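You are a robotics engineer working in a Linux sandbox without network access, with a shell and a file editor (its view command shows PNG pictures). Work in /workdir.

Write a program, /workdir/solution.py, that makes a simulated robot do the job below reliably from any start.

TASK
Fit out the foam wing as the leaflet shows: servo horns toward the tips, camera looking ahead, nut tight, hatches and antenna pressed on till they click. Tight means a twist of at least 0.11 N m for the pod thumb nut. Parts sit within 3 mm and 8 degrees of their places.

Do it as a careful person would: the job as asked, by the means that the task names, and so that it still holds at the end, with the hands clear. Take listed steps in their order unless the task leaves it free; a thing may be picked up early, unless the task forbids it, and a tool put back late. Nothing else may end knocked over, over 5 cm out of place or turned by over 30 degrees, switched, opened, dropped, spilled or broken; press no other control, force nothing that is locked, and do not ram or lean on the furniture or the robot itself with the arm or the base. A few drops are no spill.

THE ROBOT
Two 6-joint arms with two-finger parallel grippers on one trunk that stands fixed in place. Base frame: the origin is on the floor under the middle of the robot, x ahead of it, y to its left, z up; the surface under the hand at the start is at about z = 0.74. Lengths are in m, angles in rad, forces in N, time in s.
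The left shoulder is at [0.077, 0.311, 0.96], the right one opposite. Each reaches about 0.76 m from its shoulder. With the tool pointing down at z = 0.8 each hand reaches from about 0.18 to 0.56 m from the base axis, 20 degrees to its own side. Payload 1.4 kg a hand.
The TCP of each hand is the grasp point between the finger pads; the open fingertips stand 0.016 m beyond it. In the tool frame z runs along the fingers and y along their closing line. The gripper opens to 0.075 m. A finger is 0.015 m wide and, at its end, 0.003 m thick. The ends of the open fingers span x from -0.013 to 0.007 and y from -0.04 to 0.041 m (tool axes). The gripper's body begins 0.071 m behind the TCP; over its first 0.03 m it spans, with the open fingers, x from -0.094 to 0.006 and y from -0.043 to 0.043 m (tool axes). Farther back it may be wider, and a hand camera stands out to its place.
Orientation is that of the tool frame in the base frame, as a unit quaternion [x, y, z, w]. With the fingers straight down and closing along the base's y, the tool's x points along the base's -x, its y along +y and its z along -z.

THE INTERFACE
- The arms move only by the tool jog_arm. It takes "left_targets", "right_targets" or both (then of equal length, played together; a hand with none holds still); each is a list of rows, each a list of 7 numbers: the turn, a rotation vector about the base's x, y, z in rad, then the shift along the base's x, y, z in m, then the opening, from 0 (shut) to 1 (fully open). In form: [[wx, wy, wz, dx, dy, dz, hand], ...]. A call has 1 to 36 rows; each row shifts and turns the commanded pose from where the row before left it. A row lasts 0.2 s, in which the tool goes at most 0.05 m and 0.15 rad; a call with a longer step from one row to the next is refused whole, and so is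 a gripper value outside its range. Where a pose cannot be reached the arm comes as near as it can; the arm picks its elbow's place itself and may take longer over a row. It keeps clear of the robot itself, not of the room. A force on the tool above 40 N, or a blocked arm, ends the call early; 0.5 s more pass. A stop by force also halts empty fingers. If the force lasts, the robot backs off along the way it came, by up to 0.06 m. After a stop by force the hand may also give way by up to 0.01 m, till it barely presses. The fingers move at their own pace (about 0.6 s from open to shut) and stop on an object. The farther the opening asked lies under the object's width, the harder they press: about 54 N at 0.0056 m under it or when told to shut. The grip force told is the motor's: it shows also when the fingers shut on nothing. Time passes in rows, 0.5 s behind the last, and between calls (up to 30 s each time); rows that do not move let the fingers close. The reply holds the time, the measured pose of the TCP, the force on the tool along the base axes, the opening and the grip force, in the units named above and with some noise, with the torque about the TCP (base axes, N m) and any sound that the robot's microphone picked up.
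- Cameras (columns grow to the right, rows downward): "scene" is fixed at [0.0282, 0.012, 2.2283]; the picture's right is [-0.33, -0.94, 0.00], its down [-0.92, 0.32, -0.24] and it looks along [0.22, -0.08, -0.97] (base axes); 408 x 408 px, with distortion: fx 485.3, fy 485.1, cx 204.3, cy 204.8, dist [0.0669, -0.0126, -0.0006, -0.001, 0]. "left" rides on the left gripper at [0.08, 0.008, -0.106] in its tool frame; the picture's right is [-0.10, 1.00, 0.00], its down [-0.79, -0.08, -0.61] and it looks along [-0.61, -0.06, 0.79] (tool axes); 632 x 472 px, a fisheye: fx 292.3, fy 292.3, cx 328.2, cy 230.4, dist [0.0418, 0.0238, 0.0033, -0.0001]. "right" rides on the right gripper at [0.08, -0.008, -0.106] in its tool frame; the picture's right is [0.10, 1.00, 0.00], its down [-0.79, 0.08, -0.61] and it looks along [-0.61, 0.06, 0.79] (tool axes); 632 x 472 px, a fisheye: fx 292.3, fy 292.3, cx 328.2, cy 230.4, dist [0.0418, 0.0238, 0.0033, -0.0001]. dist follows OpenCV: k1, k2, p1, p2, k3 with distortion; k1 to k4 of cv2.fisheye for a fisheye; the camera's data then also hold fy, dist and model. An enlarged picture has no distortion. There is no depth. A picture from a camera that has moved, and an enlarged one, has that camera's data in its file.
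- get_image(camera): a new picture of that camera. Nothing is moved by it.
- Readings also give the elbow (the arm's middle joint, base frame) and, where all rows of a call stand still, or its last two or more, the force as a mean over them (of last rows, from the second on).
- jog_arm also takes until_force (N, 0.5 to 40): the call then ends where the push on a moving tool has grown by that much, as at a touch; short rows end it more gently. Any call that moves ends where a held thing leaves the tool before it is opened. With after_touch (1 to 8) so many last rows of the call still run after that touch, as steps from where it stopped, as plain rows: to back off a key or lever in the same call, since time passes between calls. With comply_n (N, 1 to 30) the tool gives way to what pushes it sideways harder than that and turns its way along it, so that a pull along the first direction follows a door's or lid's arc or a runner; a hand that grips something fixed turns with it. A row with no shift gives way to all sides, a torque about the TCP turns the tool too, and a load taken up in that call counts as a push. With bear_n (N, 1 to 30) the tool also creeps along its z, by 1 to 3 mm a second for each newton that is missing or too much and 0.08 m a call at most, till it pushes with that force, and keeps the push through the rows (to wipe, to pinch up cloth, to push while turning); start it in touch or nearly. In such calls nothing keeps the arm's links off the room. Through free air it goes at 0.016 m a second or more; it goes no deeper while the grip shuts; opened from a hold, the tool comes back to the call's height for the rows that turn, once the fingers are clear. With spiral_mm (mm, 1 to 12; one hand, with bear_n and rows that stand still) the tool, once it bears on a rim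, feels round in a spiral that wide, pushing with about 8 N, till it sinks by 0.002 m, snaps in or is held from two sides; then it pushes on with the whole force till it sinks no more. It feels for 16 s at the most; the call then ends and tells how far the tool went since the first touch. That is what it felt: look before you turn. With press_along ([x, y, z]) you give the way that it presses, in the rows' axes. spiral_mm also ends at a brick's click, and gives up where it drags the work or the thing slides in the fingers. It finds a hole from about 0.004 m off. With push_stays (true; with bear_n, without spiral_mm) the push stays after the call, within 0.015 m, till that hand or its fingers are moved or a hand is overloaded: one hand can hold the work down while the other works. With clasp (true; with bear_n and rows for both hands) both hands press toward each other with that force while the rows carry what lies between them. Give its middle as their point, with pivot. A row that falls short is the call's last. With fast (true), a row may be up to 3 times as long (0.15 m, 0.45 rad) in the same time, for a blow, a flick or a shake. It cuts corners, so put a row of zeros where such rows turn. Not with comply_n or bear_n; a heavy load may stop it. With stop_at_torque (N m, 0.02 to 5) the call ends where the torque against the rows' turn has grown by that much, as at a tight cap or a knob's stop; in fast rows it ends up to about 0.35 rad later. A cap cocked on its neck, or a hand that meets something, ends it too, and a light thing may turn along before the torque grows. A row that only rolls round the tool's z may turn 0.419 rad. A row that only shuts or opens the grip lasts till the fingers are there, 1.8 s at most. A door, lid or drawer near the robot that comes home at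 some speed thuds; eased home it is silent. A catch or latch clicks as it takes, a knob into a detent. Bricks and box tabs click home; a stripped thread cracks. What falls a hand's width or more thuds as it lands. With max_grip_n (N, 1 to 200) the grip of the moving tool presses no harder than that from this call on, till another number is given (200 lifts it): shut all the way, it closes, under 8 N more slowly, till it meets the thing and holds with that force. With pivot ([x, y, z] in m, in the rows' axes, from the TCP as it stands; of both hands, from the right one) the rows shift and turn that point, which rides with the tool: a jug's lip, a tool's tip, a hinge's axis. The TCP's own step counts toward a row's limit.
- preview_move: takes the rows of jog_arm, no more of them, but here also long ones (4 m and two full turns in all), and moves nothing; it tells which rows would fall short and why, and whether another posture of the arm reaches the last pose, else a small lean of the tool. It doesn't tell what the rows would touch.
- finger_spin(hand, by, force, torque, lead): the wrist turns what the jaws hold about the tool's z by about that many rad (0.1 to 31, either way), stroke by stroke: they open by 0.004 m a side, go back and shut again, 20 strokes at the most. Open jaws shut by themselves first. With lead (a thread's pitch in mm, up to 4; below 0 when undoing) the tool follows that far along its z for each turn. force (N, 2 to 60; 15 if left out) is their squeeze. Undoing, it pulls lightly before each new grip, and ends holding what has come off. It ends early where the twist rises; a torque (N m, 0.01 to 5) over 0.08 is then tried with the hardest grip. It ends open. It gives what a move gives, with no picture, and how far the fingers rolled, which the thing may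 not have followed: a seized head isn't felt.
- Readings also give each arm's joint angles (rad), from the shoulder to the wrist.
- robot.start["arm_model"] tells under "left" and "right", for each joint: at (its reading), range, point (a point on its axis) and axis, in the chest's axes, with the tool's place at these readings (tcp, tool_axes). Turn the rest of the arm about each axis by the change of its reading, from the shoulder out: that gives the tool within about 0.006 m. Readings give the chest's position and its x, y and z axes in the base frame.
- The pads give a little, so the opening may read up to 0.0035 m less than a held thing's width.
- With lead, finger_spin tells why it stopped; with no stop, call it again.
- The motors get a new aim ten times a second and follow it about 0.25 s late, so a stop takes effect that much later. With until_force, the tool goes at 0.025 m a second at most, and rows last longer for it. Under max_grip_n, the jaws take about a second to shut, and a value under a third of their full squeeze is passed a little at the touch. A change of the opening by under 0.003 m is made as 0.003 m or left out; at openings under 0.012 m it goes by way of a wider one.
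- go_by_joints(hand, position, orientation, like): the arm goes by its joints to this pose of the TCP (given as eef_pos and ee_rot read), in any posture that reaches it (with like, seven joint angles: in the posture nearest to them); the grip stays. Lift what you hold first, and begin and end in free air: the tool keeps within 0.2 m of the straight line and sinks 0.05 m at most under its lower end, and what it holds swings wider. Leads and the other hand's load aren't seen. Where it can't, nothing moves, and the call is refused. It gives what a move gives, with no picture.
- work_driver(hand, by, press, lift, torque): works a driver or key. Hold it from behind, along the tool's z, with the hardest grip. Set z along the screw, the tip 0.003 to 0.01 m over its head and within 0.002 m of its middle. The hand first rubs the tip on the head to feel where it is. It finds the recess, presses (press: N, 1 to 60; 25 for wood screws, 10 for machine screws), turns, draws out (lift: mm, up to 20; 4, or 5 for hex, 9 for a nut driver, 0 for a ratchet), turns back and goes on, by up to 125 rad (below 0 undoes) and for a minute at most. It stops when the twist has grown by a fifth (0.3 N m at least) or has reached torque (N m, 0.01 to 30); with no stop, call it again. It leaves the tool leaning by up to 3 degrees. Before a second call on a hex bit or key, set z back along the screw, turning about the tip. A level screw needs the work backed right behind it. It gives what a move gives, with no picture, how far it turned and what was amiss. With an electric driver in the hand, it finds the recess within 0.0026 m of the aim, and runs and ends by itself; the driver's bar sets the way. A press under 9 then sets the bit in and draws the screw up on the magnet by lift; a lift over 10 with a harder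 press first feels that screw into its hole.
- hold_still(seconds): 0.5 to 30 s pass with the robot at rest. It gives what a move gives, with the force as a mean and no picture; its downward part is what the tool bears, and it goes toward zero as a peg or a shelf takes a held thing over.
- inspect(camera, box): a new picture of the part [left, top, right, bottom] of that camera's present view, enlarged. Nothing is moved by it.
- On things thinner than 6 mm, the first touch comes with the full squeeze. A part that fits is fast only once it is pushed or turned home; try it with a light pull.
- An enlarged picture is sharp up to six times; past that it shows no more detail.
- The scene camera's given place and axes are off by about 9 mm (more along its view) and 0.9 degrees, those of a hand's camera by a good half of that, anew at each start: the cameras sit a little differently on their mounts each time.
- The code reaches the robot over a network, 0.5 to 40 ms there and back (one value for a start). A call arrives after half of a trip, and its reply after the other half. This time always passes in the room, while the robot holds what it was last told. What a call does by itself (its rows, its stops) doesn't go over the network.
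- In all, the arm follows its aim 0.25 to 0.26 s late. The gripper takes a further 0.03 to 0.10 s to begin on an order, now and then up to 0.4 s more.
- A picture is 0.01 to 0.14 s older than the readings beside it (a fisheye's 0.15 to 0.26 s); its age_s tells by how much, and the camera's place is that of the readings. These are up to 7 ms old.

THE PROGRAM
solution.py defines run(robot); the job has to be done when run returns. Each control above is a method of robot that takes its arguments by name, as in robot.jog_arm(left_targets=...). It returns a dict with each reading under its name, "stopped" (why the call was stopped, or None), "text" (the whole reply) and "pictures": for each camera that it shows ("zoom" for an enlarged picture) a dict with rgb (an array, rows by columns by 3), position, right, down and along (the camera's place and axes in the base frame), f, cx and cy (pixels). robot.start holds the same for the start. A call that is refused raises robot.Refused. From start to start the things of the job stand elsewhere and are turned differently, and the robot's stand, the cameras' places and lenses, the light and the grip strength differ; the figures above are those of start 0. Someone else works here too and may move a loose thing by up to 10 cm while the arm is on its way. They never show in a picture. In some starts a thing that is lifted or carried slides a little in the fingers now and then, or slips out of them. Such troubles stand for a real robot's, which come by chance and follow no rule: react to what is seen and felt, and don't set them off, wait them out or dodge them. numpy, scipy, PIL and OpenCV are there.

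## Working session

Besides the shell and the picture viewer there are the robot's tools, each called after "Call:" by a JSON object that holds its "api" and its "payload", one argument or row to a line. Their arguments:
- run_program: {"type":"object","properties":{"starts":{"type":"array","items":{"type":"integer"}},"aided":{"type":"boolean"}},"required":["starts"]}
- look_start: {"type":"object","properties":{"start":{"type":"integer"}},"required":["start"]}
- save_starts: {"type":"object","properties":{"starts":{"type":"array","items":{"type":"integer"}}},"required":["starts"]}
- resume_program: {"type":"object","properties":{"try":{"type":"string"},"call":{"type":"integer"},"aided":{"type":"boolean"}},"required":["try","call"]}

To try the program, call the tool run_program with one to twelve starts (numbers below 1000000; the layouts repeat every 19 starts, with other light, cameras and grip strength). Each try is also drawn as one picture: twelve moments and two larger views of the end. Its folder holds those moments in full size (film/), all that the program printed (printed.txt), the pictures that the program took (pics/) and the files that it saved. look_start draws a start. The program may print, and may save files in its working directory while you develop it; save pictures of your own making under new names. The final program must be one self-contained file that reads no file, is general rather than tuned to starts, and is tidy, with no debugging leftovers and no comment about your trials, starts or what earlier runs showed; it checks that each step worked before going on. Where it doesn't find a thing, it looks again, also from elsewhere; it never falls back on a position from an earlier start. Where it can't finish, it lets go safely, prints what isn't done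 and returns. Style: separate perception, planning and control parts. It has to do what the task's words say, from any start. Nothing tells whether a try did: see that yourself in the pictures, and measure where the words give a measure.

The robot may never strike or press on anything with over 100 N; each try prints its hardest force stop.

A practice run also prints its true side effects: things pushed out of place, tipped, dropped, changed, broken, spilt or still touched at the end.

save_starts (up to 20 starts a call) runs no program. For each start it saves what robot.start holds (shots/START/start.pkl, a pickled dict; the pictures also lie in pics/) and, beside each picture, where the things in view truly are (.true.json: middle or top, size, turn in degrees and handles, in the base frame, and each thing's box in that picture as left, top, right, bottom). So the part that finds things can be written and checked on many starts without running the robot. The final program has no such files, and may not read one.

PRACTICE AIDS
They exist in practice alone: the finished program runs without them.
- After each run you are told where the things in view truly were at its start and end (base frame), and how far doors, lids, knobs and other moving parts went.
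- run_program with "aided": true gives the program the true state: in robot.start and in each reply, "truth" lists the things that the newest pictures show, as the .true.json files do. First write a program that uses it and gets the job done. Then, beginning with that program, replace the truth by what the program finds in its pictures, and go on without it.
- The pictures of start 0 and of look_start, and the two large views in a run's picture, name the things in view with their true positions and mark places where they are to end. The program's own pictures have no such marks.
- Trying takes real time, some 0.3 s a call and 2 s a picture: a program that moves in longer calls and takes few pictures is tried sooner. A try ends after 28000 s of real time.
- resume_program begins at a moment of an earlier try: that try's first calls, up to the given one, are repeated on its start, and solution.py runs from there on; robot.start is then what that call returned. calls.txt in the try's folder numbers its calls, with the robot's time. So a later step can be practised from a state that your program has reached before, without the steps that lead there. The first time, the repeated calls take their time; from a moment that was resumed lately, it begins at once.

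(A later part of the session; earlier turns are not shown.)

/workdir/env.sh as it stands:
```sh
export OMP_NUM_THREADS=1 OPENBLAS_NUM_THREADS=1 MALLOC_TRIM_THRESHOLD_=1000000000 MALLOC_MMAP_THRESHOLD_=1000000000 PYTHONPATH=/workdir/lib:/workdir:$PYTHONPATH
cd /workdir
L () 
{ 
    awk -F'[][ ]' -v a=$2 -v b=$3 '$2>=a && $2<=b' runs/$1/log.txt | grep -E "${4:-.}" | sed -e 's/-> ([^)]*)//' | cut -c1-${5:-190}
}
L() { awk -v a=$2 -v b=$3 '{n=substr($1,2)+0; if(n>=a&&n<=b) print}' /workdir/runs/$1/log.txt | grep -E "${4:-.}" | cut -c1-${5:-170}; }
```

```bash
cd /workdir; source env.sh; cat src/k_job.py
```

```text
# ======================================================================================
# Control: the job
# ======================================================================================


SNAP_FORCES = (27, 31, 34)      # N
TIGHT = 0.15                    # N m
PITCH = 0.7                     # of the nut's thread
NEARLY_DOWN, SEATED = 1.0, 2.2  # the nut's height under which it is turned slowly, and under which a stop is its seat
UPRIGHT = 10 * DEG
LIGHT_TOUCH = 2.5               # N


def sits_well(part):
    """Whether a part is down in its seat.  One that lies level in a pocket cannot but be on the floor."""
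    off = misfit(part.kind, part.seat, part.frame)
    level = part.seat.fit == "pocket" and np.linalg.norm(off[3:5]) < 5 * DEG and off[2] < 3.3
    return (level or standing_out(part, part.kind.shape.corners).max() < 2.3) and np.linalg.norm(off[:2]) < 2


def focus_on(kind, frame, border=12):
    return apply(frame, kind.shape.middle), kind.shape.extent + border


class Job:
    def __init__(self, rig):
        self.rig, self.arms, self.scene, self.planner = rig, rig.arms, rig.scene, rig.planner
        self.done = []      # the seats on which the work is over

    # ---- finding things

    def survey(self):
        """Calibrates both hands and finds the wing, the leaflet, the trays and the parts."""
        self.arms["right"].park()
        for arm in self.arms.values():
            arm.other.park()
            self.calibrate(arm)
            self.survey_tray(arm)

    def calibrate(self, arm):
        scene, calibration, hand = self.scene, self.rig.calibration, arm.hand
        for y, swing in ((60, 10), (20, 10), (160, -10), (160, 35)):
            arm.travel(shift(290, SIDE[hand] * y, 960) @ turn(Z, -SIDE[hand] * swing * DEG) @ DOWNWARD)
            shots = arm.shoot((apply(arm.tool, (-10, 0, 0)), 55))
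            calibration.mounts[hand], support = fit_mount([Picture(shot) for shot in shots], scene.nominal_mounts[hand], round(arm.width))
            view = scene.observe(hand, shots, arm.width, [])
            if support > 0.5 and (scene.wing_seen or scene.find_anew(view, "wing")):
                scene.balance[hand] = foam_balance(view, scene.wing)
                if scene.leaflet is None:
                    scene.leaflet, _ = search_leaflet(view, scene.wing)
                return
        raise Trouble(f"the {hand} camera does not find the wing")

    def survey_tray(self, arm):
        scene, name, used = self.scene, TRAYS[arm.hand].name, []
        centre = apply(scene.wing, (0, SIDE[arm.hand] * 340, 0))
        for _ in range(3):
            view = arm.look_at(centre, 310, [(centre + 75 * way * X, 110) for way in (-1, 1)], used)
            if view is None:
                raise Trouble(f"there is no place to look at the {name} from")
            used.append(unit(centre - view.camera[:3, 3]))
            if name in self.rig.calibration.known or scene.find_anew(view, name, SIDE[arm.hand]):
                centre = self.rig.calibration.place(name)[:3, 3]
                parts = [part for part in scene.parts if part.kind.tray == arm.hand]
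                scene.search(view, parts, centre)
                if all(part.score > LIKELY for part in parts):
                    return
        if name not in self.rig.calibration.known:
            raise Trouble(f"the {name} is not to be found")

    def look_around(self, point, distance, radius, used, ways=DOWN):
        """A new view of a point, by the hand that has it best in reach."""
        arm = min(self.arms.values(), key=lambda arm: np.linalg.norm(point - self.rig.calibration.kinematics[arm.hand].base))
        arm.other.park()
        view = arm.look_at(point, distance, [(point, radius)], used, ways)
        if view is None:
            raise Trouble("there is no place to look from")
        used.append(unit(point - view.camera[:3, 3]))
        return view

    def find(self, part):
        """Looks for a part: near where it was last, then over its tray, then over the whole table."""
        if part.missed > 1:
            raise Trouble(f"the {part.name} is gone")
        scene, tray = self.scene, self.rig.calibration.place(TRAYS[part.kind.tray].name)[:3, 3]
        places = [(np.r_[part.lost_at[:2], TABLE], 230)] * 2 if part.lost_at is not None else []
        places += [(tray, 290)] * 2 + [(apply(scene.wing, (x, y, 0)), 300) for x in (-40, 130) for y in (130, -130, 380, -380)]
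        used = []
        for number, (point, distance) in enumerate(places):
            used = used if number and np.allclose(point, places[number - 1][0]) else []
            scene.search(self.look_around(point, distance, 0.45 * distance, used), [part], point)
            if part.score > (SURE if number < 2 else LIKELY):
                return
        if not part.lies:
            part.missed += 1
            raise Trouble(f"the {part.name} is not to be found")

    def find_lettering(self, part):
        """Looks at a part from other sides until it is known which way up it lies."""
        used = [-Z]
        for _ in range(4):
            if not part.oriented:
                point, radius = focus_on(part.kind, self.scene.where(part))
                self.scene.locate(self.look_around(point, 170, radius, used), part)
        part.oriented = True

    def find_wing(self):
        used = []
        for _ in range(3):
            view = self.look_around(self.scene.wing[:3, 3], 340, 150, used)
            if self.scene.wing_seen or self.scene.find_anew(view, "wing"):
                return
        raise Trouble("the wing is not to be found")

    # ---- taking a part

    def choose(self, seat):
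        """The part for a seat and its next carry."""
        parts = [part for part in self.scene.parts if part.name == seat.kind and part.seat not in self.done]
        for part in parts:
            if not any(other.lies for other in parts):
                self.find(part)
        plans = []
        for part in sorted((part for part in parts if part.lies), key=lambda part: part.seat is None):
            if all(carry.cost > 2 for carry, _ in plans):
                plans.append((self.planner.plan(part, seat), part))
        carry, part = min(plans, key=lambda pair: pair[0].cost)
        return part, carry

    def nudge(self, part):
        """Draws a part that cannot be taken where it lies to a better place, under the shut fingertips."""
        scene, before = self.scene, self.scene.where(part)
        plan = None if part.seat else self.planner.nudge(part)
        if plan is None:
            scene.lose(part, before[:3, 3])
            raise Trouble(f"there is no way to take the {part.name}")
        arm, (tool, way) = self.arms[plan[0]], plan[1:]
        arm.other.park()
        arm.opening = 0
        arm.travel(shift(0, 0, 35) @ tool)
        if scene.locate(arm.look(focus_on(part.kind, before, 20)), part) and gap(scene.where(part), before)[0] < 12:
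            self.touch_down(arm, scene.where(part) @ inv(before) @ tool)
            arm.move(shift(0, 0, -9) @ arm.tool, stride=5)
            arm.move(shift(*way - 8 * Z) @ arm.tool, stride=8)
            arm.rise(50)
        arm.set_opening(FULL_OPENING)
        scene.lose(part, before[:3, 3] + way)

    def approach(self, part, hold):
        """Looks at a part from close by.  Gives the hold as it is to be, or None if it needs a new plan."""
        arm, scene = self.arms[hold.hand], self.scene
        arm.other.park()
        arm.opening = hold.opening + 6 * (part.name == "fin" and part.seat is not None)
        arm.travel(shift(*35 * way_out(hold.tool)) @ hold.tool @ shift(0, 0, -20))
        view = arm.look(focus_on(part.kind, hold.frame, 20))
        if not (scene.check_seat(view, part) if part.seat else scene.locate(view, part)):
            scene.lose(part, hold.frame[:3, 3])
            scene.search(view, [part], part.lost_at)
            return None
        if part.seat and part.name == "fin" and sits_well(part):
            part.frame = shift(0, 0, misfit(part.kind, part.seat, part.frame)[2]) @ part.seat.frame      # a grip rights it
        scene.review(view, part)
        if not part.oriented:
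            self.find_lettering(part)
            return None
        return self.planner.still_fits(part, hold)

    def reach_around(self, arm, tool, name):
        """Lowers the open fingers around a thing."""
        for height, stride in ((16, 20), (6, 6), (0, 4)):
            arm.move(shift(*height * way_out(tool)) @ tool, stride=stride)
        arm.settle(tool, 1.2, 3)
        if gap(arm.tool, tool)[0] > 4:
            raise Trouble(f"the fingers did not get around the {name}")

    def take(self, part, hold):
        arm = self.arms[hold.hand]
        self.reach_around(arm, hold.tool, part.name)
        arm.set_opening(0)
        if not -4 < arm.width - hold.width < 2:
            part.score = 0.0
            raise Trouble(f"the fingers did not close on the {part.name}")
        planned = inv(hold.symmetry @ hold.grasp)
        part.taken_from = None if part.seat or part.name == "fin" else hold.frame
        part.bearer = hold.hand
        part.frame = part.gripped = slipped(planned, slip_between(planned, inv(arm.tool) @ hold.frame))
        seat, part.seat, part.score, arm.grip_width = part.seat, None, 0.75, hold.width
        part.clicked, part.in_doubt, part.blank = False, False, []
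        if seat:
            self.draw_out(arm, part, seat, hold)
        arm.rise(45)

    def draw_out(self, arm, part, seat, hold):
        """Lifts a part out of its seat, or leaves it there if the wing comes along."""
        tool, calibration = arm.tool, self.rig.calibration
        before, height = (calibration.state.copy(), calibration.covariance.copy()), (inv(self.scene.wing) @ tool)[2, 3]
        arm.rise(seat.rim + 14)
        self.look_at_load(arm, part)
        if not self.scene.wing_seen or (inv(self.scene.wing) @ arm.tool)[2, 3] - height < 0.4 * (arm.tool - tool)[2, 3]:
            calibration.state, calibration.covariance = before
            calibration.loosen("wing", 6, 3)
            arm.move(shift(0, 0, 2) @ tool, stride=5)
            self.let_go(arm, part, hold)
            part.bearer, part.frame, part.seat = "wing", seat.frame @ nearest_symmetry(part.kind, seat.frame, part.frame), seat
            raise Trouble(f"the {part.name} sticks in the wing")

    # ---- leaving a part

    def look_at_load(self, arm, part):
        return arm.look(focus_on(part.kind, arm.tool @ part.frame))

    def let_go(self, arm, part, hold):
        self.scene.lay(part, hold.frame @ hold.symmetry)
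        arm.set_opening(self.planner.widest(part, hold))
        if arm.width > arm.opening + 1.5:       # the fingertips have caught on something wider
            arm.set_opening(arm.width + 6)
        arm.rise(45, way_out(arm.tool))

    def set_down(self, part, frame=None):
        """Sets a held part down on the table, in the given pose if it can be."""
        arm = self.arms[part.bearer]
        arm.other.park()
        hold = None if frame is None else self.planner.leaving(part, arm.grip_width, frame, self.planner.obstacles())[1]
        for _ in range(3):
            hold = hold or self.planner.put_aside(part, arm.grip_width)
            if hold is None:
                raise Trouble(f"there is no way to set the {part.name} down")
            arm.travel(shift(0, 0, 30) @ hold.tool)
            self.look_at_load(arm, part)
            if part.in_doubt:
                self.watch_from_side(arm, part)
            if hold := self.planner.leaving(part, arm.grip_width, hold.frame, self.planner.obstacles())[1]:
                arm.move(shift(0, 0, 10) @ hold.tool, stride=10)
                arm.move(shift(0, 0, 2) @ hold.tool, stride=4)
                arm.move(shift(0, 0, max(-1.5, (arm.tool - hold.tool)[2, 3] - 4.5)) @ hold.tool, stride=2)
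                self.let_go(arm, part, hold)
                return
        raise Trouble(f"the {part.name} keeps slipping")

    def hold_for(self, part, seat):
        arm = self.arms[part.bearer]
        _, hold = self.planner.leaving(part, arm.grip_width, self.scene.wing @ seat.frame, self.planner.obstacles(), seat)
        if hold is None:
            raise Trouble(f"the {part.name} cannot be put in as it is held")
        return hold

    def misfit(self, arm, part, seat):
        return misfit(part.kind, seat, inv(self.scene.wing) @ arm.tool @ part.frame)

    def steer(self, arm, part, seat, aim, lean=(0, 0, 0), rows=2):
        """Moves a held part toward a point (x, y, z) off its seat, leaning by a rotation vector."""
        at = self.misfit(arm, part, seat)
        righting = (lean - at[3:]) * (np.abs(lean - at[3:]) * part.kind.shape.extent > 0.25) * (1, 1, part.kind.turns < 8)
        foot = apply(self.scene.wing @ shift(*at[:3]) @ seat.frame, (0, 0, 0))
        goal = leaned(foot, self.scene.wing, np.r_[aim - at[:3], righting]) @ arm.tool
        arm.move(goal, stride=max(gap(goal, arm.tool)[0] / (rows - 0.1), 0.1))
        return self.misfit(arm, part, seat)

    def sink(self, arm, part, seat, aim, lean=(0, 0, 0), stride=4):
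        """Lowers a held part in short steps, until it is at a point or rests lightly on something."""
        at, lag, free = self.misfit(arm, part, seat), 0, min(arm.force[2], 1)
        while at[2] > aim[2] + 0.5 and lag < 7 and arm.force[2] - free < LIGHT_TOUCH:
            height = max(aim[2] - 1, at[2] - stride)
            at = self.steer(arm, part, seat, np.r_[aim[:2], height], lean)
            lag += at[2] - height
        return at

    def line_up(self, arm, part, seat, aims, lean):
        """Brings a held part to the mouth of its seat."""
        for number, aim in enumerate(aims):
            self.steer(arm, part, seat, aim, lean, 3 if number else 4)
            if number == 0 or number == 1 and seat.fit not in ("pocket", "slot"):
                self.look_at_load(arm, part)

    def feel_for(self, arm, part, seat, aim, lean, across):
        """Lowers a held part to a point in its seat.  Where it lands on the rim, it is drawn to and
        fro there; tells whether it has sunk in."""
        at = self.sink(arm, part, seat, aim, lean, 3)
        side = -1 if at[:2] @ across > 0 else 1
        for offset in side * np.array([2, 3, 0, -2.5, -4, 0, 4]):
            if at[2] < aim[2] + 2.2:
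                break
            bearing = np.clip(1.5 - arm.force[2], -1, 1.5)
            at = self.steer(arm, part, seat, np.r_[aim[:2] + offset * across, at[2] - bearing], lean, 4)
        return at[2] < aim[2] + 2.2

    def push_to_walls(self, arm, part, seat, way, height, lean):
        """Pushes a part that has dipped into its seat against the walls that the signs in `way` name."""
        at = self.misfit(arm, part, seat)
        for _ in range(3):
            aside = np.where(way, way * np.maximum(at[:2] * way, 2), at[:2])
            at = self.steer(arm, part, seat, np.r_[aside, height], lean, 4)
            if np.all(at[:2] * way >= 0.6 * np.abs(way)):
< truncated lines 294-336 >
...s the nut on the stud and gives it a first turn; tells whether it has stayed on."""
        self.steer(arm, part, seat, np.r_[0, 0, seat.caught - 1], rows=3)
        arm.move(*arm.rolls(1)[:36], bear_n=3)
        self.rig.calibration.loosen("wing", 4, 3)
        self.look_at_load(arm, part)
        at = self.misfit(arm, part, seat)
        return np.linalg.norm(at[:2]) < 5 and -2 < at[2] < seat.rim - 0.3

    def hover(self, arm, part, seat):
        """Brings a held part over its seat and measures where it is."""
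        hold = self.hold_for(part, seat)
        goal = shift(0, 0, seat.rim + 22 - hold.short) @ hold.tool
        arm.travel(arm.rolls(-1, goal)[:18][-1] if seat.fit == "thread" else goal)
        view = self.look_at_load(arm, part)
        return self.scene.wing_seen or self.scene.find_anew(view, "wing")

    def enter(self, arm, part, seat, hold, corner, feeling):
        """One attempt to bring a held part from over its seat into it; tells whether it is caught."""
        lean, aims = way_in(seat, corner)
        self.line_up(arm, part, seat, aims, lean)
        if seat.fit == "thread":
            return self.screw_on(arm, part, seat)
        if seat.clicks and arm.tool[2, 2] < -math.cos(UPRIGHT):
            return self.snap_on(arm, part, seat, feeling and seat.fit == "clips")
        if seat.fit == "slot":
            return self.slot_in(arm, part, seat, corner, lean, hold.short)
        aside = self.push_to_walls(arm, part, seat, corner, aims[-1][2] - 0.5, lean) if seat.fit == "pocket" else np.zeros(2)
        return self.lower_in(arm, part, seat, aside, hold.short)

    def insert(self, part, seat):
        """Brings a held part into its seat until it is caught there, and lets it go."""
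        arm = self.arms[part.bearer]
        for attempt, corner in enumerate(np.array([(1, 1), (-1, -1), (1, 1), (1, -1), (-1, 1)])):
            seen = self.hover(arm, part, seat)
            if not seen:
                self.find_wing()
                self.hover(arm, part, seat)
            if not seen or part.in_doubt or part.kind.slender or attempt == 2:
                self.watch_from_side(arm, part)
            hold = self.hold_for(part, seat)
            caught = self.enter(arm, part, seat, hold, self.planner.corner_for(hold, seat, corner), attempt > 1)
            self.rig.calibration.loosen("wing", 1.8, 0.5)
            if caught:
                self.let_go(arm, part, hold)
                part.bearer, part.frame, part.seat, part.askew = "wing", seat.frame @ hold.symmetry, seat, False
                return
            self.draw_out(arm, part, seat, hold)
        raise Trouble(f"the {part.name} does not go in")

    def watch_from_side(self, arm, part):
        """Has the other hand's camera measure how a part is held."""
        tool, used = arm.tool, []
        point, radius = focus_on(part.kind, tool @ part.frame)
        across = tool[:3, 1] * np.sign(tool[:3, 1] @ (point - self.rig.calibration.kinematics[arm.other.hand].base))
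        for _ in range(2):
            view = arm.other.look_at(point, 280, [(point, radius)], used, [unit(across - 0.6 * Z)])
            if view is None or self.scene.wing_seen and self.scene.watch_load(view, part, arm.tool):
                break
            used.append(unit(point - view.camera[:3, 3]))
        arm.other.park()

    # ---- making sure of a part in its seat

    def examine(self, part, aslant=False):
        """Measures how a part lies in its seat: from where a hand is, or else aslant, which tells heights better."""
        scene, used = self.scene, []
        point, radius = focus_on(part.kind, scene.where(part))
        arm = min(self.arms.values(), key=lambda arm: np.linalg.norm(arm.tool[:3, 3] - point))
        if np.linalg.norm(arm.tool[:3, 3] - point) < 130 and not aslant and not part.kind.thin:
            view = arm.look((point, radius))
            if scene.wing_seen and scene.check_seat(view, part):
                return
        sides = slot_axes(part.seat)[1:] if part.kind.thin else np.eye(2)
        ways = [unit(scene.wing[:3, :2] @ side - 1.1 * Z) for side in np.vstack([sides, -sides])]
        for _ in range(2):
            view = self.look_around(point, 200, radius, used, ways)
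            if (scene.wing_seen or scene.find_anew(view, "wing")) and scene.check_seat(view, part):
                return
        scene.lose(part, point)
        raise Trouble(f"the {part.name} is not in its place")

    def press(self, part, force):
        """Presses with shut fingers on a part in its seat, where it stands out the most."""
        knob = part.kind.knobs[standing_out(part, part.kind.knobs).argmax()]
        hand, tool = self.planner.touch(apply(self.scene.where(part), knob))
        if hand is None:
            raise Trouble(f"there is no way to press on the {part.name}")
        arm = self.arms[hand]
        arm.other.park()
        arm.opening = 0
        arm.travel(shift(0, 0, 25) @ tool)
        before = self.scene.wing
        arm.look(focus_on(part.kind, self.scene.where(part)))
        self.touch_down(arm, self.scene.wing @ inv(before) @ tool)
        part.clicked |= arm.press_down(force)
        self.rig.calibration.loosen("wing", 1.5, 0.4)
        arm.rise(45)
        arm.set_opening(45)

    def touch_down(self, arm, tool):
        for height in (8, 3, -1):
            arm.move(shift(0, 0, height) @ tool, stride=5)

    def secure(self, part, seat):
        """Checks a part that has been let go, and presses it if need be; tells whether it is home."""
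        for attempt in range(3):
            self.examine(part)
            if not (sits_well(part) or part.clicked or part.kind.thin):
                self.examine(part, aslant=True)
            if part.clicked or sits_well(part) and not seat.clicks:
                return True
            if attempt == 2 or np.linalg.norm(misfit(part.kind, seat, part.frame)[:2]) > 2.5:
                break
            self.press(part, SNAP_FORCES[attempt + 1] if seat.clicks else 5)
        part.askew = not sits_well(part)
        return not part.askew

    # ---- the nut

    def steady_wing(self, arm, stroke):
        """Brings a hand's fingers around a fin's socket, clear of the other hand's stroke."""
        kinematics = self.rig.calibration.kinematics[arm.other.hand]
        middle = stroke[len(stroke) // 4:len(stroke) - len(stroke) // 4:4]
        tool = self.planner.steadying(arm.hand, sum((arm_obstacles(kinematics, other, NUT_OPENING) for other in middle), []))
        if tool is None:
            raise Trouble("there is no way to hold the wing")
        arm.opening, before = SOCKET_OPENING, self.scene.wing
        arm.travel(shift(0, 0, 35) @ tool)
        arm.look()
        self.reach_around(arm, self.scene.wing @ inv(before) @ tool, "wing")

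    def nut_height(self, arm, part):
        self.rig.calibration.loosen("wing", 2, 1)
        view = arm.look(focus_on(part.kind, self.scene.where(part), 16))
        if not (self.scene.wing_seen and self.scene.check_seat(view, part)):
            raise Trouble("the nut does not show on the stud")
        return misfit(part.kind, part.seat, part.frame)[2]

    def tighten(self, part, seat):
        """Runs the nut down the stud until it is tight, while the other hand holds the wing.  The nut's
        height is measured between bouts of strokes, with the foam let go."""
        self.examine(part)
        height = misfit(part.kind, seat, part.frame)[2]
        hand = max(HANDS, key=lambda hand: min(len(self.planner.stroke(hand, height)), 32) - (hand == "left"))
        arm = self.arms[hand]
        arm.other.park()
        arm.opening = NUT_OPENING
        stroke = self.planner.stroke(hand, height)
        arm.travel(shift(0, 0, 20) @ stroke[len(stroke) // 2])
        self.steady_wing(arm.other, stroke)
        arm.move(*shift(0, 0, 10) @ self.planner.stroke(hand, height, arm.other.as_obstacles())[:len(stroke) // 2][::-1])
        heights, stops = [self.nut_height(arm, part)], 0
        while len(heights) < 10 and not (stops == 2 and heights[-1] < SEATED):
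            arm.other.set_opening(0)
            if arm.other.width < 6:
                raise Trouble("the fingers did not close on the wing")
            stalled = len(heights) > 1 and heights[-2] - heights[-1] < 0.2 and heights[-1] > SEATED
            near = heights[-1] < NEARLY_DOWN or stops and heights[-1] < SEATED
            stops = self.run_down(arm, part, heights[-1], near, stalled)
            arm.other.set_opening(SOCKET_OPENING)
            heights.append(self.nut_height(arm, part))
        arm.rise(45)
        arm.other.rise(45)
        return stops == 2 and heights[-1] < SEATED

    def run_down(self, arm, part, height, near, stalled):
        """A bout of strokes on the nut, slow ones if it is nearly down; tells how many in a row were
        stopped by its twist."""
        stops = 0
        for number in range(7):
            stroke = self.planner.stroke(arm.hand, height, arm.other.as_obstacles())
            arm.move(stroke[0], stride=4)
            arm.set_opening(0)
            if abs(arm.width - part.kind.shape.high[0] * 2) > 3.5:
                raise Trouble("the fingers did not close on the nut")
            stroke = arm.rolls(1)[:8 if stops else len(stroke)]
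            if near:
                stopped = arm.move(*stroke, swing=0.05, stop_at_torque=TIGHT)
            else:
                stopped = arm.move(*stroke, stop_at_torque=2 * TIGHT, **{"bear_n": 3} if stalled else {"swing": 0.25, "fast": True})
            stops = stops + 1 if "torque" in (stopped or "") else 0
            height -= PITCH * len(stroke) * ROLL_STEP / (2 * np.pi)
            arm.set_opening(NUT_OPENING)
            arm.move(*shift(0, 0, 8) @ arm.rolls(-1), swing=0.35, stride=8, fast=True)
            if stops == 2 or stalled and number or not near and (stops or height < NEARLY_DOWN):
                break
        return stops

    # ---- bringing things within reach

    def slide(self, name, goal):
        """Slides the wing or a tray to a pose, if a hand can."""
        if goal is None or not (hold := self.planner.sliding(name, goal)):
            return
        arm, calibration = self.arms[hold.hand], self.rig.calibration
        arm.other.park()
        arm.opening = FULL_OPENING if name == "wing" else hold.opening + 4
        arm.travel(shift(0, 0, 45) @ hold.tool)
        self.look_over(arm, name)
        self.reach_around(arm, calibration.place(name) @ hold.grasp, name)
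        opening = arm.opening
        arm.set_opening(0)
        held = inv(arm.tool) @ calibration.place(name)
        arm.move(goal @ inv(held), stride=10, swing=0.04)
        calibration.put(name, arm.tool @ held)
        arm.set_opening(opening)
        arm.rise(45)
        self.look_over(arm, name)

    def look_over(self, arm, name):
        view = arm.look()
        if name == "wing" and not (self.scene.wing_seen or self.scene.find_anew(view, "wing")):
            self.find_wing()
            raise Trouble("the wing is not where it was thought to be")

    def arrange(self):
        for tray in TRAYS.values():
            self.slide(tray.name, self.planner.tray_goal(tray.name))

    # ---- the order of work

    @contextlib.contextmanager
    def trying(self, hold):
        """Has the planner shun a hold if it leads to trouble."""
        try:
            yield
        except Slip:
            raise
        except Trouble:
            self.planner.shunned.append(hold)
            raise

    def carry(self, seat):
        """Takes the part for a seat one carry further."""
        part, carry = self.choose(seat)
        if not carry.take:
            return self.nudge(part)
        with self.trying(carry.take):
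            if not (hold := self.approach(part, carry.take)):
                return None
            self.take(part, hold)
        with self.trying(carry.leave):
            return self.insert(part, carry.seat) if carry.seat else self.set_down(part, carry.leave.frame)

    def advance(self, seat):
        """Takes the work on a seat one step further; tells whether the seat is finished."""
        part = self.scene.occupant(seat)
        if part is None or part.askew:
            self.slide("wing", self.planner.wing_goal())
            self.carry(seat)
            part = self.scene.occupant(seat)
        if part is None or part.askew:
            return False
        return bool(self.tighten(part, seat) if seat.fit == "thread" else self.secure(part, seat))

    def recover(self):
        """Frees both hands and lifts them clear."""
        for arm in self.arms.values():
            if not self.scene.load(arm.hand) and arm.opening < arm.width - 1.5:
                arm.set_opening(arm.width + 8)
        for arm in self.arms.values():
            if self.planner.hemmed_in(arm.hand, arm.tool, arm.width):
                arm.rise(50)
        for hand in HANDS:
            if (part := self.scene.load(hand)) and (socket := self.planner.socket_for(part, self.arms[hand].grip_width)):
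                with self.trying(self.hold_for(part, socket)):
                    self.insert(part, socket)
            elif part:
                self.set_down(part)

    def abandon_loads(self):
        """Lowers whatever is still held until it touches, and lets it go."""
        for arm in self.arms.values():
            if part := self.scene.load(arm.hand):
                self.scene.lose(part, arm.tool[:3, 3])
                arm.move(shift(0, 0, TABLE - arm.tool[2, 3]) @ arm.tool, stride=8, until_force=6)
                arm.set_opening(arm.width + 10)
                arm.rise(60)

    def withdraw(self):
        for arm in self.arms.values():
            arm.park()

    def persist(self, step, tries):
        """Takes a step again and again until it is through; it gives False while there is more to do."""
        for _ in range(tries):
            try:
                self.recover()
                if step() is not False:
                    return True
            except (Trouble, ArithmeticError, ValueError, LookupError, TypeError) as trouble:
                self.note(trouble)
        return False

    def fit(self, seat):
        """Works on a seat; tells whether it is finished."""
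        finished = self.persist(lambda: self.advance(seat), 10)
        self.done.append(seat)
        self.planner.shunned.clear()
        return finished

    def note(self, text):
        print(text)


def run(robot):
    job, undone = Job(Rig(robot)), list(SEATS)
    if job.persist(job.survey, 3):
        job.persist(job.arrange, 1)
        for seat in SEATS:
            if job.fit(seat):
                undone.remove(seat)
            elif job.scene.occupant(seat) is None:
                break
    if not job.persist(job.withdraw, 3):
        with contextlib.suppress(Trouble):
            job.abandon_loads()
            job.withdraw()
    print("Not done: " + ", ".join(seat.name for seat in undone) if undone else "The wing is fitted out.")
```

```bash
cd /workdir; source env.sh; for s in 2 10; do echo "## $s"; grep -E "NOTE|SEAT|=====|Error|plan " runs/032_start$s/log.txt | cut -c1-190 | grep -n -i -A12 "VTX" | head -45; done
```

```text
## 2
## 10
```

```bash
cd /workdir; source env.sh; sed -n 292,338p src/k_job.py; for s in 2 10; do echo "## $s"; grep -E "NOTE|SEAT|=====|Error|plan " runs/032_start$s/log.txt | cut -c1-190 | head -32; done
```

```text
            at = self.steer(arm, part, seat, np.r_[aside, height], lean, 4)
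            if np.all(at[:2] * way >= 0.6 * np.abs(way)):
                break
        return at[:2] + 0.5 * way

    def lower_in(self, arm, part, seat, aside, short, lean=(0, 0, 0)):
        """Lowers a held part from the mouth of its seat as far as the fingers can follow; tells whether it is caught."""
        depth, limit = max(short - 3, 0), max(seat.caught - 1.5, short - 0.5)
        at = self.steer(arm, part, seat, np.r_[aside, max(seat.rim - 3, depth - 1)], lean, 4)
        at = self.sink(arm, part, seat, np.r_[at[:2], depth], lean, 6)
        if at[2] > depth + 1 and seat.fit in ("pocket", "slot"):
            at = self.steer(arm, part, seat, np.r_[at[:2] - np.clip(aside, -1, 1), at[2] - 2], lean)
        if seat.fit == "pocket" and limit + 1 > at[2] > max(depth, limit - 3.5):
            self.rig.calibration.loosen("wing", 1.8, 0.5)
            self.look_at_load(arm, part)
            at = self.misfit(arm, part, seat)
            return at[2] < limit + 1 and np.abs(at[:2]).max() < (2.5 if at[2] < seat.caught - 1.5 else 1.3)
        return at[2] < limit

    def slot_in(self, arm, part, seat, corner, lean, short):
        """Dips a held part into its slot and lowers it along the slot's end; tells whether it is caught.
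        The spar, which the fingers cannot follow far, is let go with its end still dipped."""
        along, across = slot_axes(seat)
        height = seat.rim - (1 if part.name == "fin" else 4)
        if not self.feel_for(arm, part, seat, np.r_[-4 * corner * along, height], lean, across):
            return False
        aside = self.push_to_walls(arm, part, seat, corner * along, height, lean)
        return self.lower_in(arm, part, seat, aside, short, lean * (part.name == "spar"))

    def snap_on(self, arm, part, seat, feeling):
        """Presses a held part home, if need be after feeling for its clips; tells whether it went on."""
        if seat.fit == "clips":
            self.steer(arm, part, seat, np.r_[0, 0, seat.rim - 2], rows=3)
        elif not self.feel_for(arm, part, seat, np.r_[0, 0, seat.rim - 4.5], np.zeros(3), unit((inv(self.scene.wing) @ arm.tool)[:2, 0])):
            return False
        part.clicked = feeling and arm.feel_in(SNAP_FORCES[0]) or arm.press_down(SNAP_FORCES[0])
        self.rig.calibration.loosen("wing", 2, 0.6)
        if part.clicked:
            return True
        self.look_at_load(arm, part)
        at = self.misfit(arm, part, seat)
        return at[2] < seat.caught - 1.5 and np.linalg.norm(at[:2]) < 2

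    def screw_on(self, arm, part, seat):
        """Sets the nut on the stud and gives it a first turn; tells whether it has stayed on."""
        self.steer(arm, part, seat, np.r_[0, 0, seat.caught - 1], rows=3)
        arm.move(*arm.rolls(1)[:36], bear_n=3)
## 2
[16 29s] ===== spar real 88s cpu 20s mem 249
[26 46s] plan 1.2s spar spar 2.4 right tilt 0 head 1 open 14 short 0.0 > right tilt 0 head 91 open 12 short 13.5 tip (0.0 -1.0 5.6) w 5.0
[40 62s] ===== over spar real 154s cpu 24s mem 249
[61 90s] SEAT spar True out 4.8 0.84 (3.0 0.9 2.0 | -1.2 -22.9 -0.6) TRUE (20.0 0.7 16.0) yaw -180 tilt 0 z [10, 22]
[61 90s] plan 4.1s spar table inf
[61 90s] NOTE there is no way to take the spar
[64 97s] plan 4.2s spar table inf
[64 97s] NOTE there is no way to take the spar
[81 144s] plan 3.4s spar spar 5.6 right tilt 25 head 4 open 14 short 0.0 > right tilt 0 head 91 open 12 short 11.8 tip (0.0 -1.0 4.1) w 5.0
[84 151s] plan 6.8s spar spar 8.0 right tilt 18 head -1 open 14 short 0.0 > right tilt 0 head 91 open 12 short 13.5 tip (0.0 -29.1 5.5) w 5.0
[92 165s] NOTE the fingers did not close on the spar
[93 166s] plan 1.8s spar spar 5.0 left tilt 35 head -6 open 14 short 0.0 > left tilt 30 head -89 open 12 short 13.5 tip (0.0 -1.8 4.9) w 5.0
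[138 290s] NOTE the spar is not to be found
[172 385s] plan 8.4s spar table inf
[172 385s] NOTE there is no way to take the spar
[192 446s] plan 12.7s spar table inf
[192 446s] NOTE there is no way to take the spar
[212 506s] plan 5.0s spar table inf
[212 506s] NOTE there is no way to take the spar
[212 506s] ===== motor driver real 1266s cpu 266s mem 249
[212 506s] plan 0.8s motor driver motor driver 2.0 right tilt 30 head 90 open 24 short 0.0 > right tilt 30 head 91 open 19 short 4.5 tip (0.0 -2.1 8.1) w 15.0
[237 544s] SEAT motor driver True out 0.5 0.87 (0.1 0.0 0.4 | 0.2 0.1 -0.4) TRUE (75.0 -0.3 26.0) yaw 0 tilt 0 z [19, 34]
[237 544s] ===== video transmitter real 1331s cpu 272s mem 249
[237 544s] plan 3.3s video transmitter video transmitter 4.2 left tilt 45 head -90 open 37 short 0.0 > left tilt 45 head -89 open 32 short 8.8 tip (0.0 -5.9 6.4) w 28.0
[356 677s] NOTE the transmitter does not go in
[364 689s] plan 2.5s video transmitter video transmitter 2.3 right tilt 15 head -0 open 37 short 0.0 > right tilt 15 head -95 open 32 short 7.1 tip (0.0 0.9 5.6) w 28.0
[368 699s] plan 6.1s video transmitter table inf
[368 699s] NOTE there is no way to take the transmitter
[374 737s] plan 5.0s video transmitter table inf
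[374 737s] NOTE there is no way to take the transmitter
[377 771s] plan 1.5s video transmitter video transmitter 2.3 right tilt 15 head 91 open 37 short 0.0 > right tilt 15 head -95 open 32 short 7.1 tip (0.0 0.9 5.6) w 28.0
[380 776s] plan 7.6s video transmitter table 8.5 left tilt 15 head -89 open 34 short 0.0 > left tilt 15 head -90 open 32 short 0.0 tip (0.0 4.5 7.1) w 28.0
## 10
[31 49s] ===== spar real 136s cpu 22s mem 245
[31 49s] plan 1.1s spar spar 2.4 right tilt 0 head -2 open 14 short 0.0 > right tilt 0 head 92 open 12 short 13.5 tip (0.0 -1.0 5.6) w 5.0
[45 67s] ===== over spar real 169s cpu 26s mem 245
[69 98s] SEAT spar True out -0.1 0.85 (0.1 0.0 -0.1 | -0.0 -1.0 0.0) TRUE (20.0 0.0 16.0) yaw -180 tilt 0 z [10, 22]
[69 98s] ===== motor driver real 239s cpu 30s mem 245
[69 98s] plan 0.7s motor driver motor driver 2.4 left tilt 30 head 69 open 45 short 0.0 > left tilt 30 head 2 open 40 short 6.0 tip (-0.4 0.0 7.1) w 36.0
[73 105s] plan 0.7s motor driver motor driver 2.9 left tilt 10 head 93 open 42 short 0.0 > left tilt 30 head 2 open 40 short 6.0 tip (-0.4 0.0 7.1) w 36.0
[76 109s] plan 0.7s motor driver motor driver 3.9 left tilt 30 head -98 open 45 short 0.0 > left tilt 30 head 1 open 40 short 6.0 tip (-0.4 0.0 7.1) w 36.0
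[103 145s] SEAT motor driver True out 0.1 0.87 (0.1 0.4 0.0 | -0.0 -0.1 0.0) TRUE (75.0 -0.3 26.0) yaw 0 tilt 0 z [19, 34]
[103 145s] ===== video transmitter real 360s cpu 39s mem 245
[103 145s] plan 1.6s video transmitter video transmitter 3.4 left tilt 30 head -92 open 37 short 0.0 > left tilt 30 head -88 open 32 short 8.8 tip (0.0 -2.4 6.2) w 28.0
[157 212s] NOTE the transmitter cannot be put in as it is held
[165 224s] plan 4.0s video transmitter video transmitter 2.3 right tilt 15 head -0 open 37 short 0.0 > right tilt 15 head -88 open 32 short 7.1 tip (0.0 0.9 5.6) w 28.0
[169 234s] plan 19.7s video transmitter table inf
[169 234s] NOTE there is no way to take the transmitter
[173 273s] plan 6.3s video transmitter video transmitter 2.6 right tilt 15 head 0 open 34 short 0.0 > right tilt 15 head -88 open 32 short 7.1 tip (0.0 0.9 5.6) w 28.0
[177 286s] plan 13.7s video transmitter table inf
[177 286s] NOTE there is no way to take the transmitter
[181 324s] plan 2.2s video transmitter video transmitter 2.5 right tilt 15 head 0 open 37 short 0.0 > right tilt 15 head -88 open 32 short 7.1 tip (0.0 0.9 5.6) w 28.0
[185 336s] plan 12.9s video transmitter table inf
[185 336s] NOTE there is no way to take the transmitter
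[189 374s] plan 2.8s video transmitter video transmitter 2.5 right tilt 15 head 0 open 37 short 0.0 > right tilt 15 head -88 open 32 short 7.1 tip (0.0 0.9 5.6) w 28.0
[193 384s] plan 7.6s video transmitter table inf
[193 384s] NOTE there is no way to take the transmitter
[197 422s] plan 2.7s video transmitter video transmitter 2.4 right tilt 15 head 0 open 37 short 0.0 > right tilt 15 head -88 open 32 short 7.1 tip (0.0 0.9 5.6) w 28.0
[201 434s] ===== satellite receiver real 1207s cpu 261s mem 285
[201 434s] plan 3.7s satellite receiver satellite receiver 1.4 left tilt 0 head -1 open 33 short 0.0 > left tilt 0 head -88 open 28 short 6.0 tip (0.0 1.0 7.2) w 24.0
[232 472s] SEAT satellite receiver True out 1.3 0.79 (-0.1 0.5 0.7 | -0.9 2.1 0.3) TRUE (-10.3 72.8 22.0) yaw -89 tilt 0 z [13, 30]
[232 472s] ===== antenna real 1287s cpu 268s mem 285
[232 472s] plan 2.3s antenna table 11.4 right tilt 10 head -45 open 27 short 0.0 > right tilt 11 head -146 open 22 short 0.0 tip (3.8 0.0 34.7) w 17.6
[252 503s] plan 4.7s antenna table 5.0 right tilt 40 head 35 open 27 short 0.0 > right tilt 45 head 75 open 22 short 0.0 tip (-1.8 0.0 36.3) w 17.6
[269 534s] plan 0.2s antenna antenna 0.3 right tilt 0 head 15 open 27 short 0.0 > right tilt 0 head 1 open 22 short 0.0 tip (-1.0 0.0 27.2) w 17.6
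```

```bash
cd /workdir; source env.sh; for s in 0 1 2 3 4 5 6 8 9 10 11 13; do echo "## $s"; grep -E "SEAT spar" runs/032_start$s/log.txt | cut -c1-150 | head -3; done; grep -n "def check_seat" -B3 -A62 src/g_scene.py; grep -n "def ways_to_sit" -A32 src/g_scene.py
```

```text
## 0
## 1
[51 74s] SEAT spar True out 14.3 0.81 (-1.6 1.1 7.8 | 3.4 -2.1 0.4) TRUE (21.1 3.7 21.0) yaw -180 tilt 3 z [10, 33]
[63 86s] SEAT spar True out 14.5 0.80 (-1.5 1.1 7.7 | 3.5 -2.0 0.4) TRUE (20.1 3.7 21.0) yaw 179 tilt 3 z [10, 33]
[75 99s] SEAT spar True out 14.6 0.79 (-1.5 1.0 7.8 | 3.5 -2.4 0.3) TRUE (20.1 3.7 21.0) yaw 179 tilt 3 z [10, 33]
## 2
[61 90s] SEAT spar True out 4.8 0.84 (3.0 0.9 2.0 | -1.2 -22.9 -0.6) TRUE (20.0 0.7 16.0) yaw -180 tilt 0 z [10, 22]
## 3
[71 101s] SEAT spar True out 0.2 0.87 (0.3 0.0 0.0 | -0.1 -1.4 -0.1) TRUE (20.0 0.3 16.0) yaw -180 tilt 0 z [10, 22]
## 4
[88 124s] SEAT spar True out 1.0 0.87 (0.6 0.1 0.4 | -0.2 -4.7 -0.2) TRUE (20.0 0.7 16.0) yaw -180 tilt 0 z [10, 22]
## 5
[62 89s] SEAT spar True out 0.4 0.86 (0.3 0.0 0.1 | -0.1 -1.7 -0.1) TRUE (20.0 0.0 16.0) yaw -180 tilt 0 z [10, 22]
## 6
[65 101s] SEAT spar True out 2.5 0.87 (0.3 0.4 1.0 | -0.7 -5.9 -0.5) TRUE (21.0 0.3 16.0) yaw -180 tilt 0 z [10, 22]
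[77 113s] SEAT spar True out 2.9 0.87 (0.2 0.5 1.1 | -0.8 -5.9 -0.6) TRUE (21.0 0.3 16.0) yaw -180 tilt 0 z [10, 22]
[89 126s] SEAT spar True out 3.1 0.87 (0.1 0.5 1.3 | -0.8 -5.8 -0.7) TRUE (21.0 0.3 16.0) yaw -180 tilt 0 z [10, 22]
## 8
[71 102s] SEAT spar True out 4.6 0.85 (3.2 0.8 1.8 | -1.1 -23.2 -0.6) TRUE (20.0 0.3 16.0) yaw -180 tilt 0 z [10, 22]
## 9
[51 76s] SEAT spar True out 0.3 0.86 (0.2 -0.0 0.1 | -0.1 -1.7 -0.1) TRUE (20.0 -0.3 16.0) yaw -179 tilt 0 z [10, 22]
## 10
[69 98s] SEAT spar True out -0.1 0.85 (0.1 0.0 -0.1 | -0.0 -1.0 0.0) TRUE (20.0 0.0 16.0) yaw -180 tilt 0 z [10, 22]
## 11
[85 130s] SEAT spar True out 4.1 0.87 (-1.2 -0.3 2.4 | -0.8 -3.2 -0.4) TRUE (20.0 0.0 16.0) yaw -180 tilt 0 z [10, 22]
[97 142s] SEAT spar True out 4.5 0.87 (-1.1 -0.2 2.4 | -1.1 -3.6 -0.7) TRUE (20.0 0.0 16.0) yaw -180 tilt 0 z [10, 22]
[109 154s] SEAT spar True out 4.4 0.87 (-1.2 -0.2 2.3 | -1.0 -3.5 -0.7) TRUE (20.0 0.0 16.0) yaw -180 tilt 0 z [10, 22]
## 13
[47 70s] SEAT spar True out 4.1 0.85 (-1.1 0.3 2.4 | 0.8 -4.2 0.4) TRUE (20.0 -0.4 16.0) yaw -180 tilt 0 z [10, 22]
[61 92s] SEAT spar True out 2.5 0.86 (-0.0 0.6 0.8 | -0.8 -3.9 -0.7) TRUE (20.0 -0.4 16.0) yaw -180 tilt 0 z [10, 22]
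[73 105s] SEAT spar True out 2.7 0.86 (-0.1 0.6 0.8 | -0.9 -3.8 -0.8) TRUE (20.0 -0.4 16.0) yaw -180 tilt 0 z [10, 22]
299-        self.lay(part, max(left, key=lambda frame: frame[2, 2]))
300-        part.oriented = len(left) == 1
301-
302:    def check_seat(self, view, part):
303-        """Measures how a part lies at its seat; tells whether it is there."""
304-        kind, seat = part.kind, part.seat
305-        home = self.wing @ seat.frame @ nearest_symmetry(kind, seat.frame, part.frame)
306-        blockers, best, lead = self.blockers(home[:3, 3], 80, part) + [(WING_BODY, self.wing, -1.0)], None, 0.0
307-        ceiling = 0.7 if part.name == "spar" else 1     # its empty slot looks just like it
308-        for number, (guess, doubt) in enumerate(ways_to_sit(kind, seat, home, view.camera[:3, 3])):
309-            fit = view.fit(kind.shape, guess, doubt, (2.5, 1.5, 0.8), blockers)
310-            sunk = apply(inv(home) @ fit.frame, kind.centre)[2] < kind.centre[2] - 2.5
311-            if fit.support > lead and fit.seen > 20 and (seat.fit == "thread" or not sunk):
312-                best, lead = fit, fit.support + 0.03 if number else min(fit.support + 0.1, ceiling)
313-            if lead > 0.9:
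314-                break
315-        if best is None or best.support < 0.4 or colour_score(view, kind, best.frame) < 0.1:
316-            return False
317-        part.frame, part.score = inv(self.wing) @ best.frame, best.support
318-        return True
319-
320-    def search(self, view, parts, around):
321-        """Looks for parts in a view: in the trays' holders first, then wherever their colours show,
322-        beginning near the point `around`."""
323-        for tray, place in self.trays():
324-            for name, frame in tray.holders:
325-                part = min((part for part in parts if part.name == name), key=lambda part: part.score, default=None)
326-                if part and all(gap(other, place @ frame)[0] > 12 for _, other in self.lying()):
327-                    score, found = settle_on_edges(view, part.kind, place @ frame, self.blockers(place[:3, 3], 200))
328-                    if gap(found, place @ frame)[0] < 6 and score + 0.15 > max(LIKELY, part.score):
329-                        self.take_in(part, score + 0.15, found)
330-        grid = table_grid(TABLE + 14, 2.0)
331-        features, shown = top_view(view, TABLE + 14, 2.0)
332-        shown &= table_outline((features, shown))
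333-        favour = 1 / (1 + (np.linalg.norm(grid[..., :2] - around[:2], axis=-1) / 220) ** 4)
334-        for part in sorted(parts, key=lambda part: part.kind.colour in ("black", "white", "gold")):
335-            if part.score > SURE:
336-                continue
337-            rest = view.behind(self.lying(part, *[other for other in self.parts if other.score < SURE and not other.seat])
338-                               + ([(LEAFLET, self.leaflet)] if self.leaflet is not None else []))
339-            lookalikes = rest.behind(self.lookalikes(part.kind.colour))
340-            top = features, shown & lookalikes.unblocked(apply(inv(view.camera), grid))
341-            for spot in colour_spots(top, 2.0, part.kind, favour, 4):
342-                point = np.r_[spot, TABLE + 14]
343-                score, frame = identify(rest, part.kind, point, self.floor(point), max(9, 0.2 * part.kind.spot_size[2]))
344-                if score > max(LIKELY, part.score):
345-                    self.take_in(part, score, frame)
346-                if part.score > SURE:
347-                    break
348-
349-    def lookalikes(self, colour):
350-        """The (shape, pose) of the furniture that shows this colour itself."""
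351-        labels = [(TRAY_LABEL, frame) for _, frame in self.trays()] if colour == "white" else []
352-        return labels + ([(WING_BODY, self.wing)] if colour in ("white", "black", "orange") else [])
353-
354-
80:def ways_to_sit(kind, seat, home, eye):
81-    """The (pose, covariance) in which a part may be found in its seat, and then stuck on the way there."""
82-    low, high = kind.shape.low, kind.shape.high
83-    if seat.fit == "thread":
84-        yield from ((shift(0, 0, height) @ home, spread((0.2, 0.2, 3), 0.3)) for height in (0.5, 4))
85-        return
86-    yield home, resting_doubt(kind, home, 0.6, 1, 2, 2)
87-    stuck = [shift(0, 0, share * seat.rim) @ home for share in (0.5, 1)]
88-    if seat.fit == "pocket":
89-        sight = eye - home[:3, 3]
90-        stuck += [shift(*aside, seat.rim) @ home for aside in [seat.rim * sight[:2] / sight[2], *circle(0, 0, 0, 6, 8)[:, :2]]]
91-    elif seat.kind == "spar":
92-        stuck += [home @ shift(aside, 0, 0) @ shift(*seat.rim * home[2, :3]) for aside in (-8, -4, 4, 8)]
93-    for foot, axis in (((low[0], 0, 0), -Y), ((high[0], 0, 0), Y), ((0, low[1], 0), X), ((0, high[1], 0), -X)):
94-        angles = np.minimum(np.array([1, 0.5]) * seat.rim / np.abs(np.cross(axis, Z) @ (high - low)), 0.5)
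95-        stuck += [home @ shift(*foot) @ turn(axis, angle) @ shift(*-np.array(foot)) for angle in angles]
96-    yield from ((frame, resting_doubt(kind, frame, 1.5, 2, 2, 4)) for frame in stuck)
97-
98-
99-class Scene:
100-    """Where the wing, the trays, the leaflet and the parts are."""
101-
102-    def __init__(self, calibration, nominal_mounts):
103-        self.calibration, self.nominal_mounts = calibration, nominal_mounts
104-        self.parts = [Part(seat.kind) for seat in SEATS]
105-        self.balance = {}
106-        self.leaflet = None
107-        self.wing_seen = False      # whether the latest view bore out the wing's place
108-
109-    @property
110-    def wing(self):
111-        return self.calibration.place("wing")
112-
```

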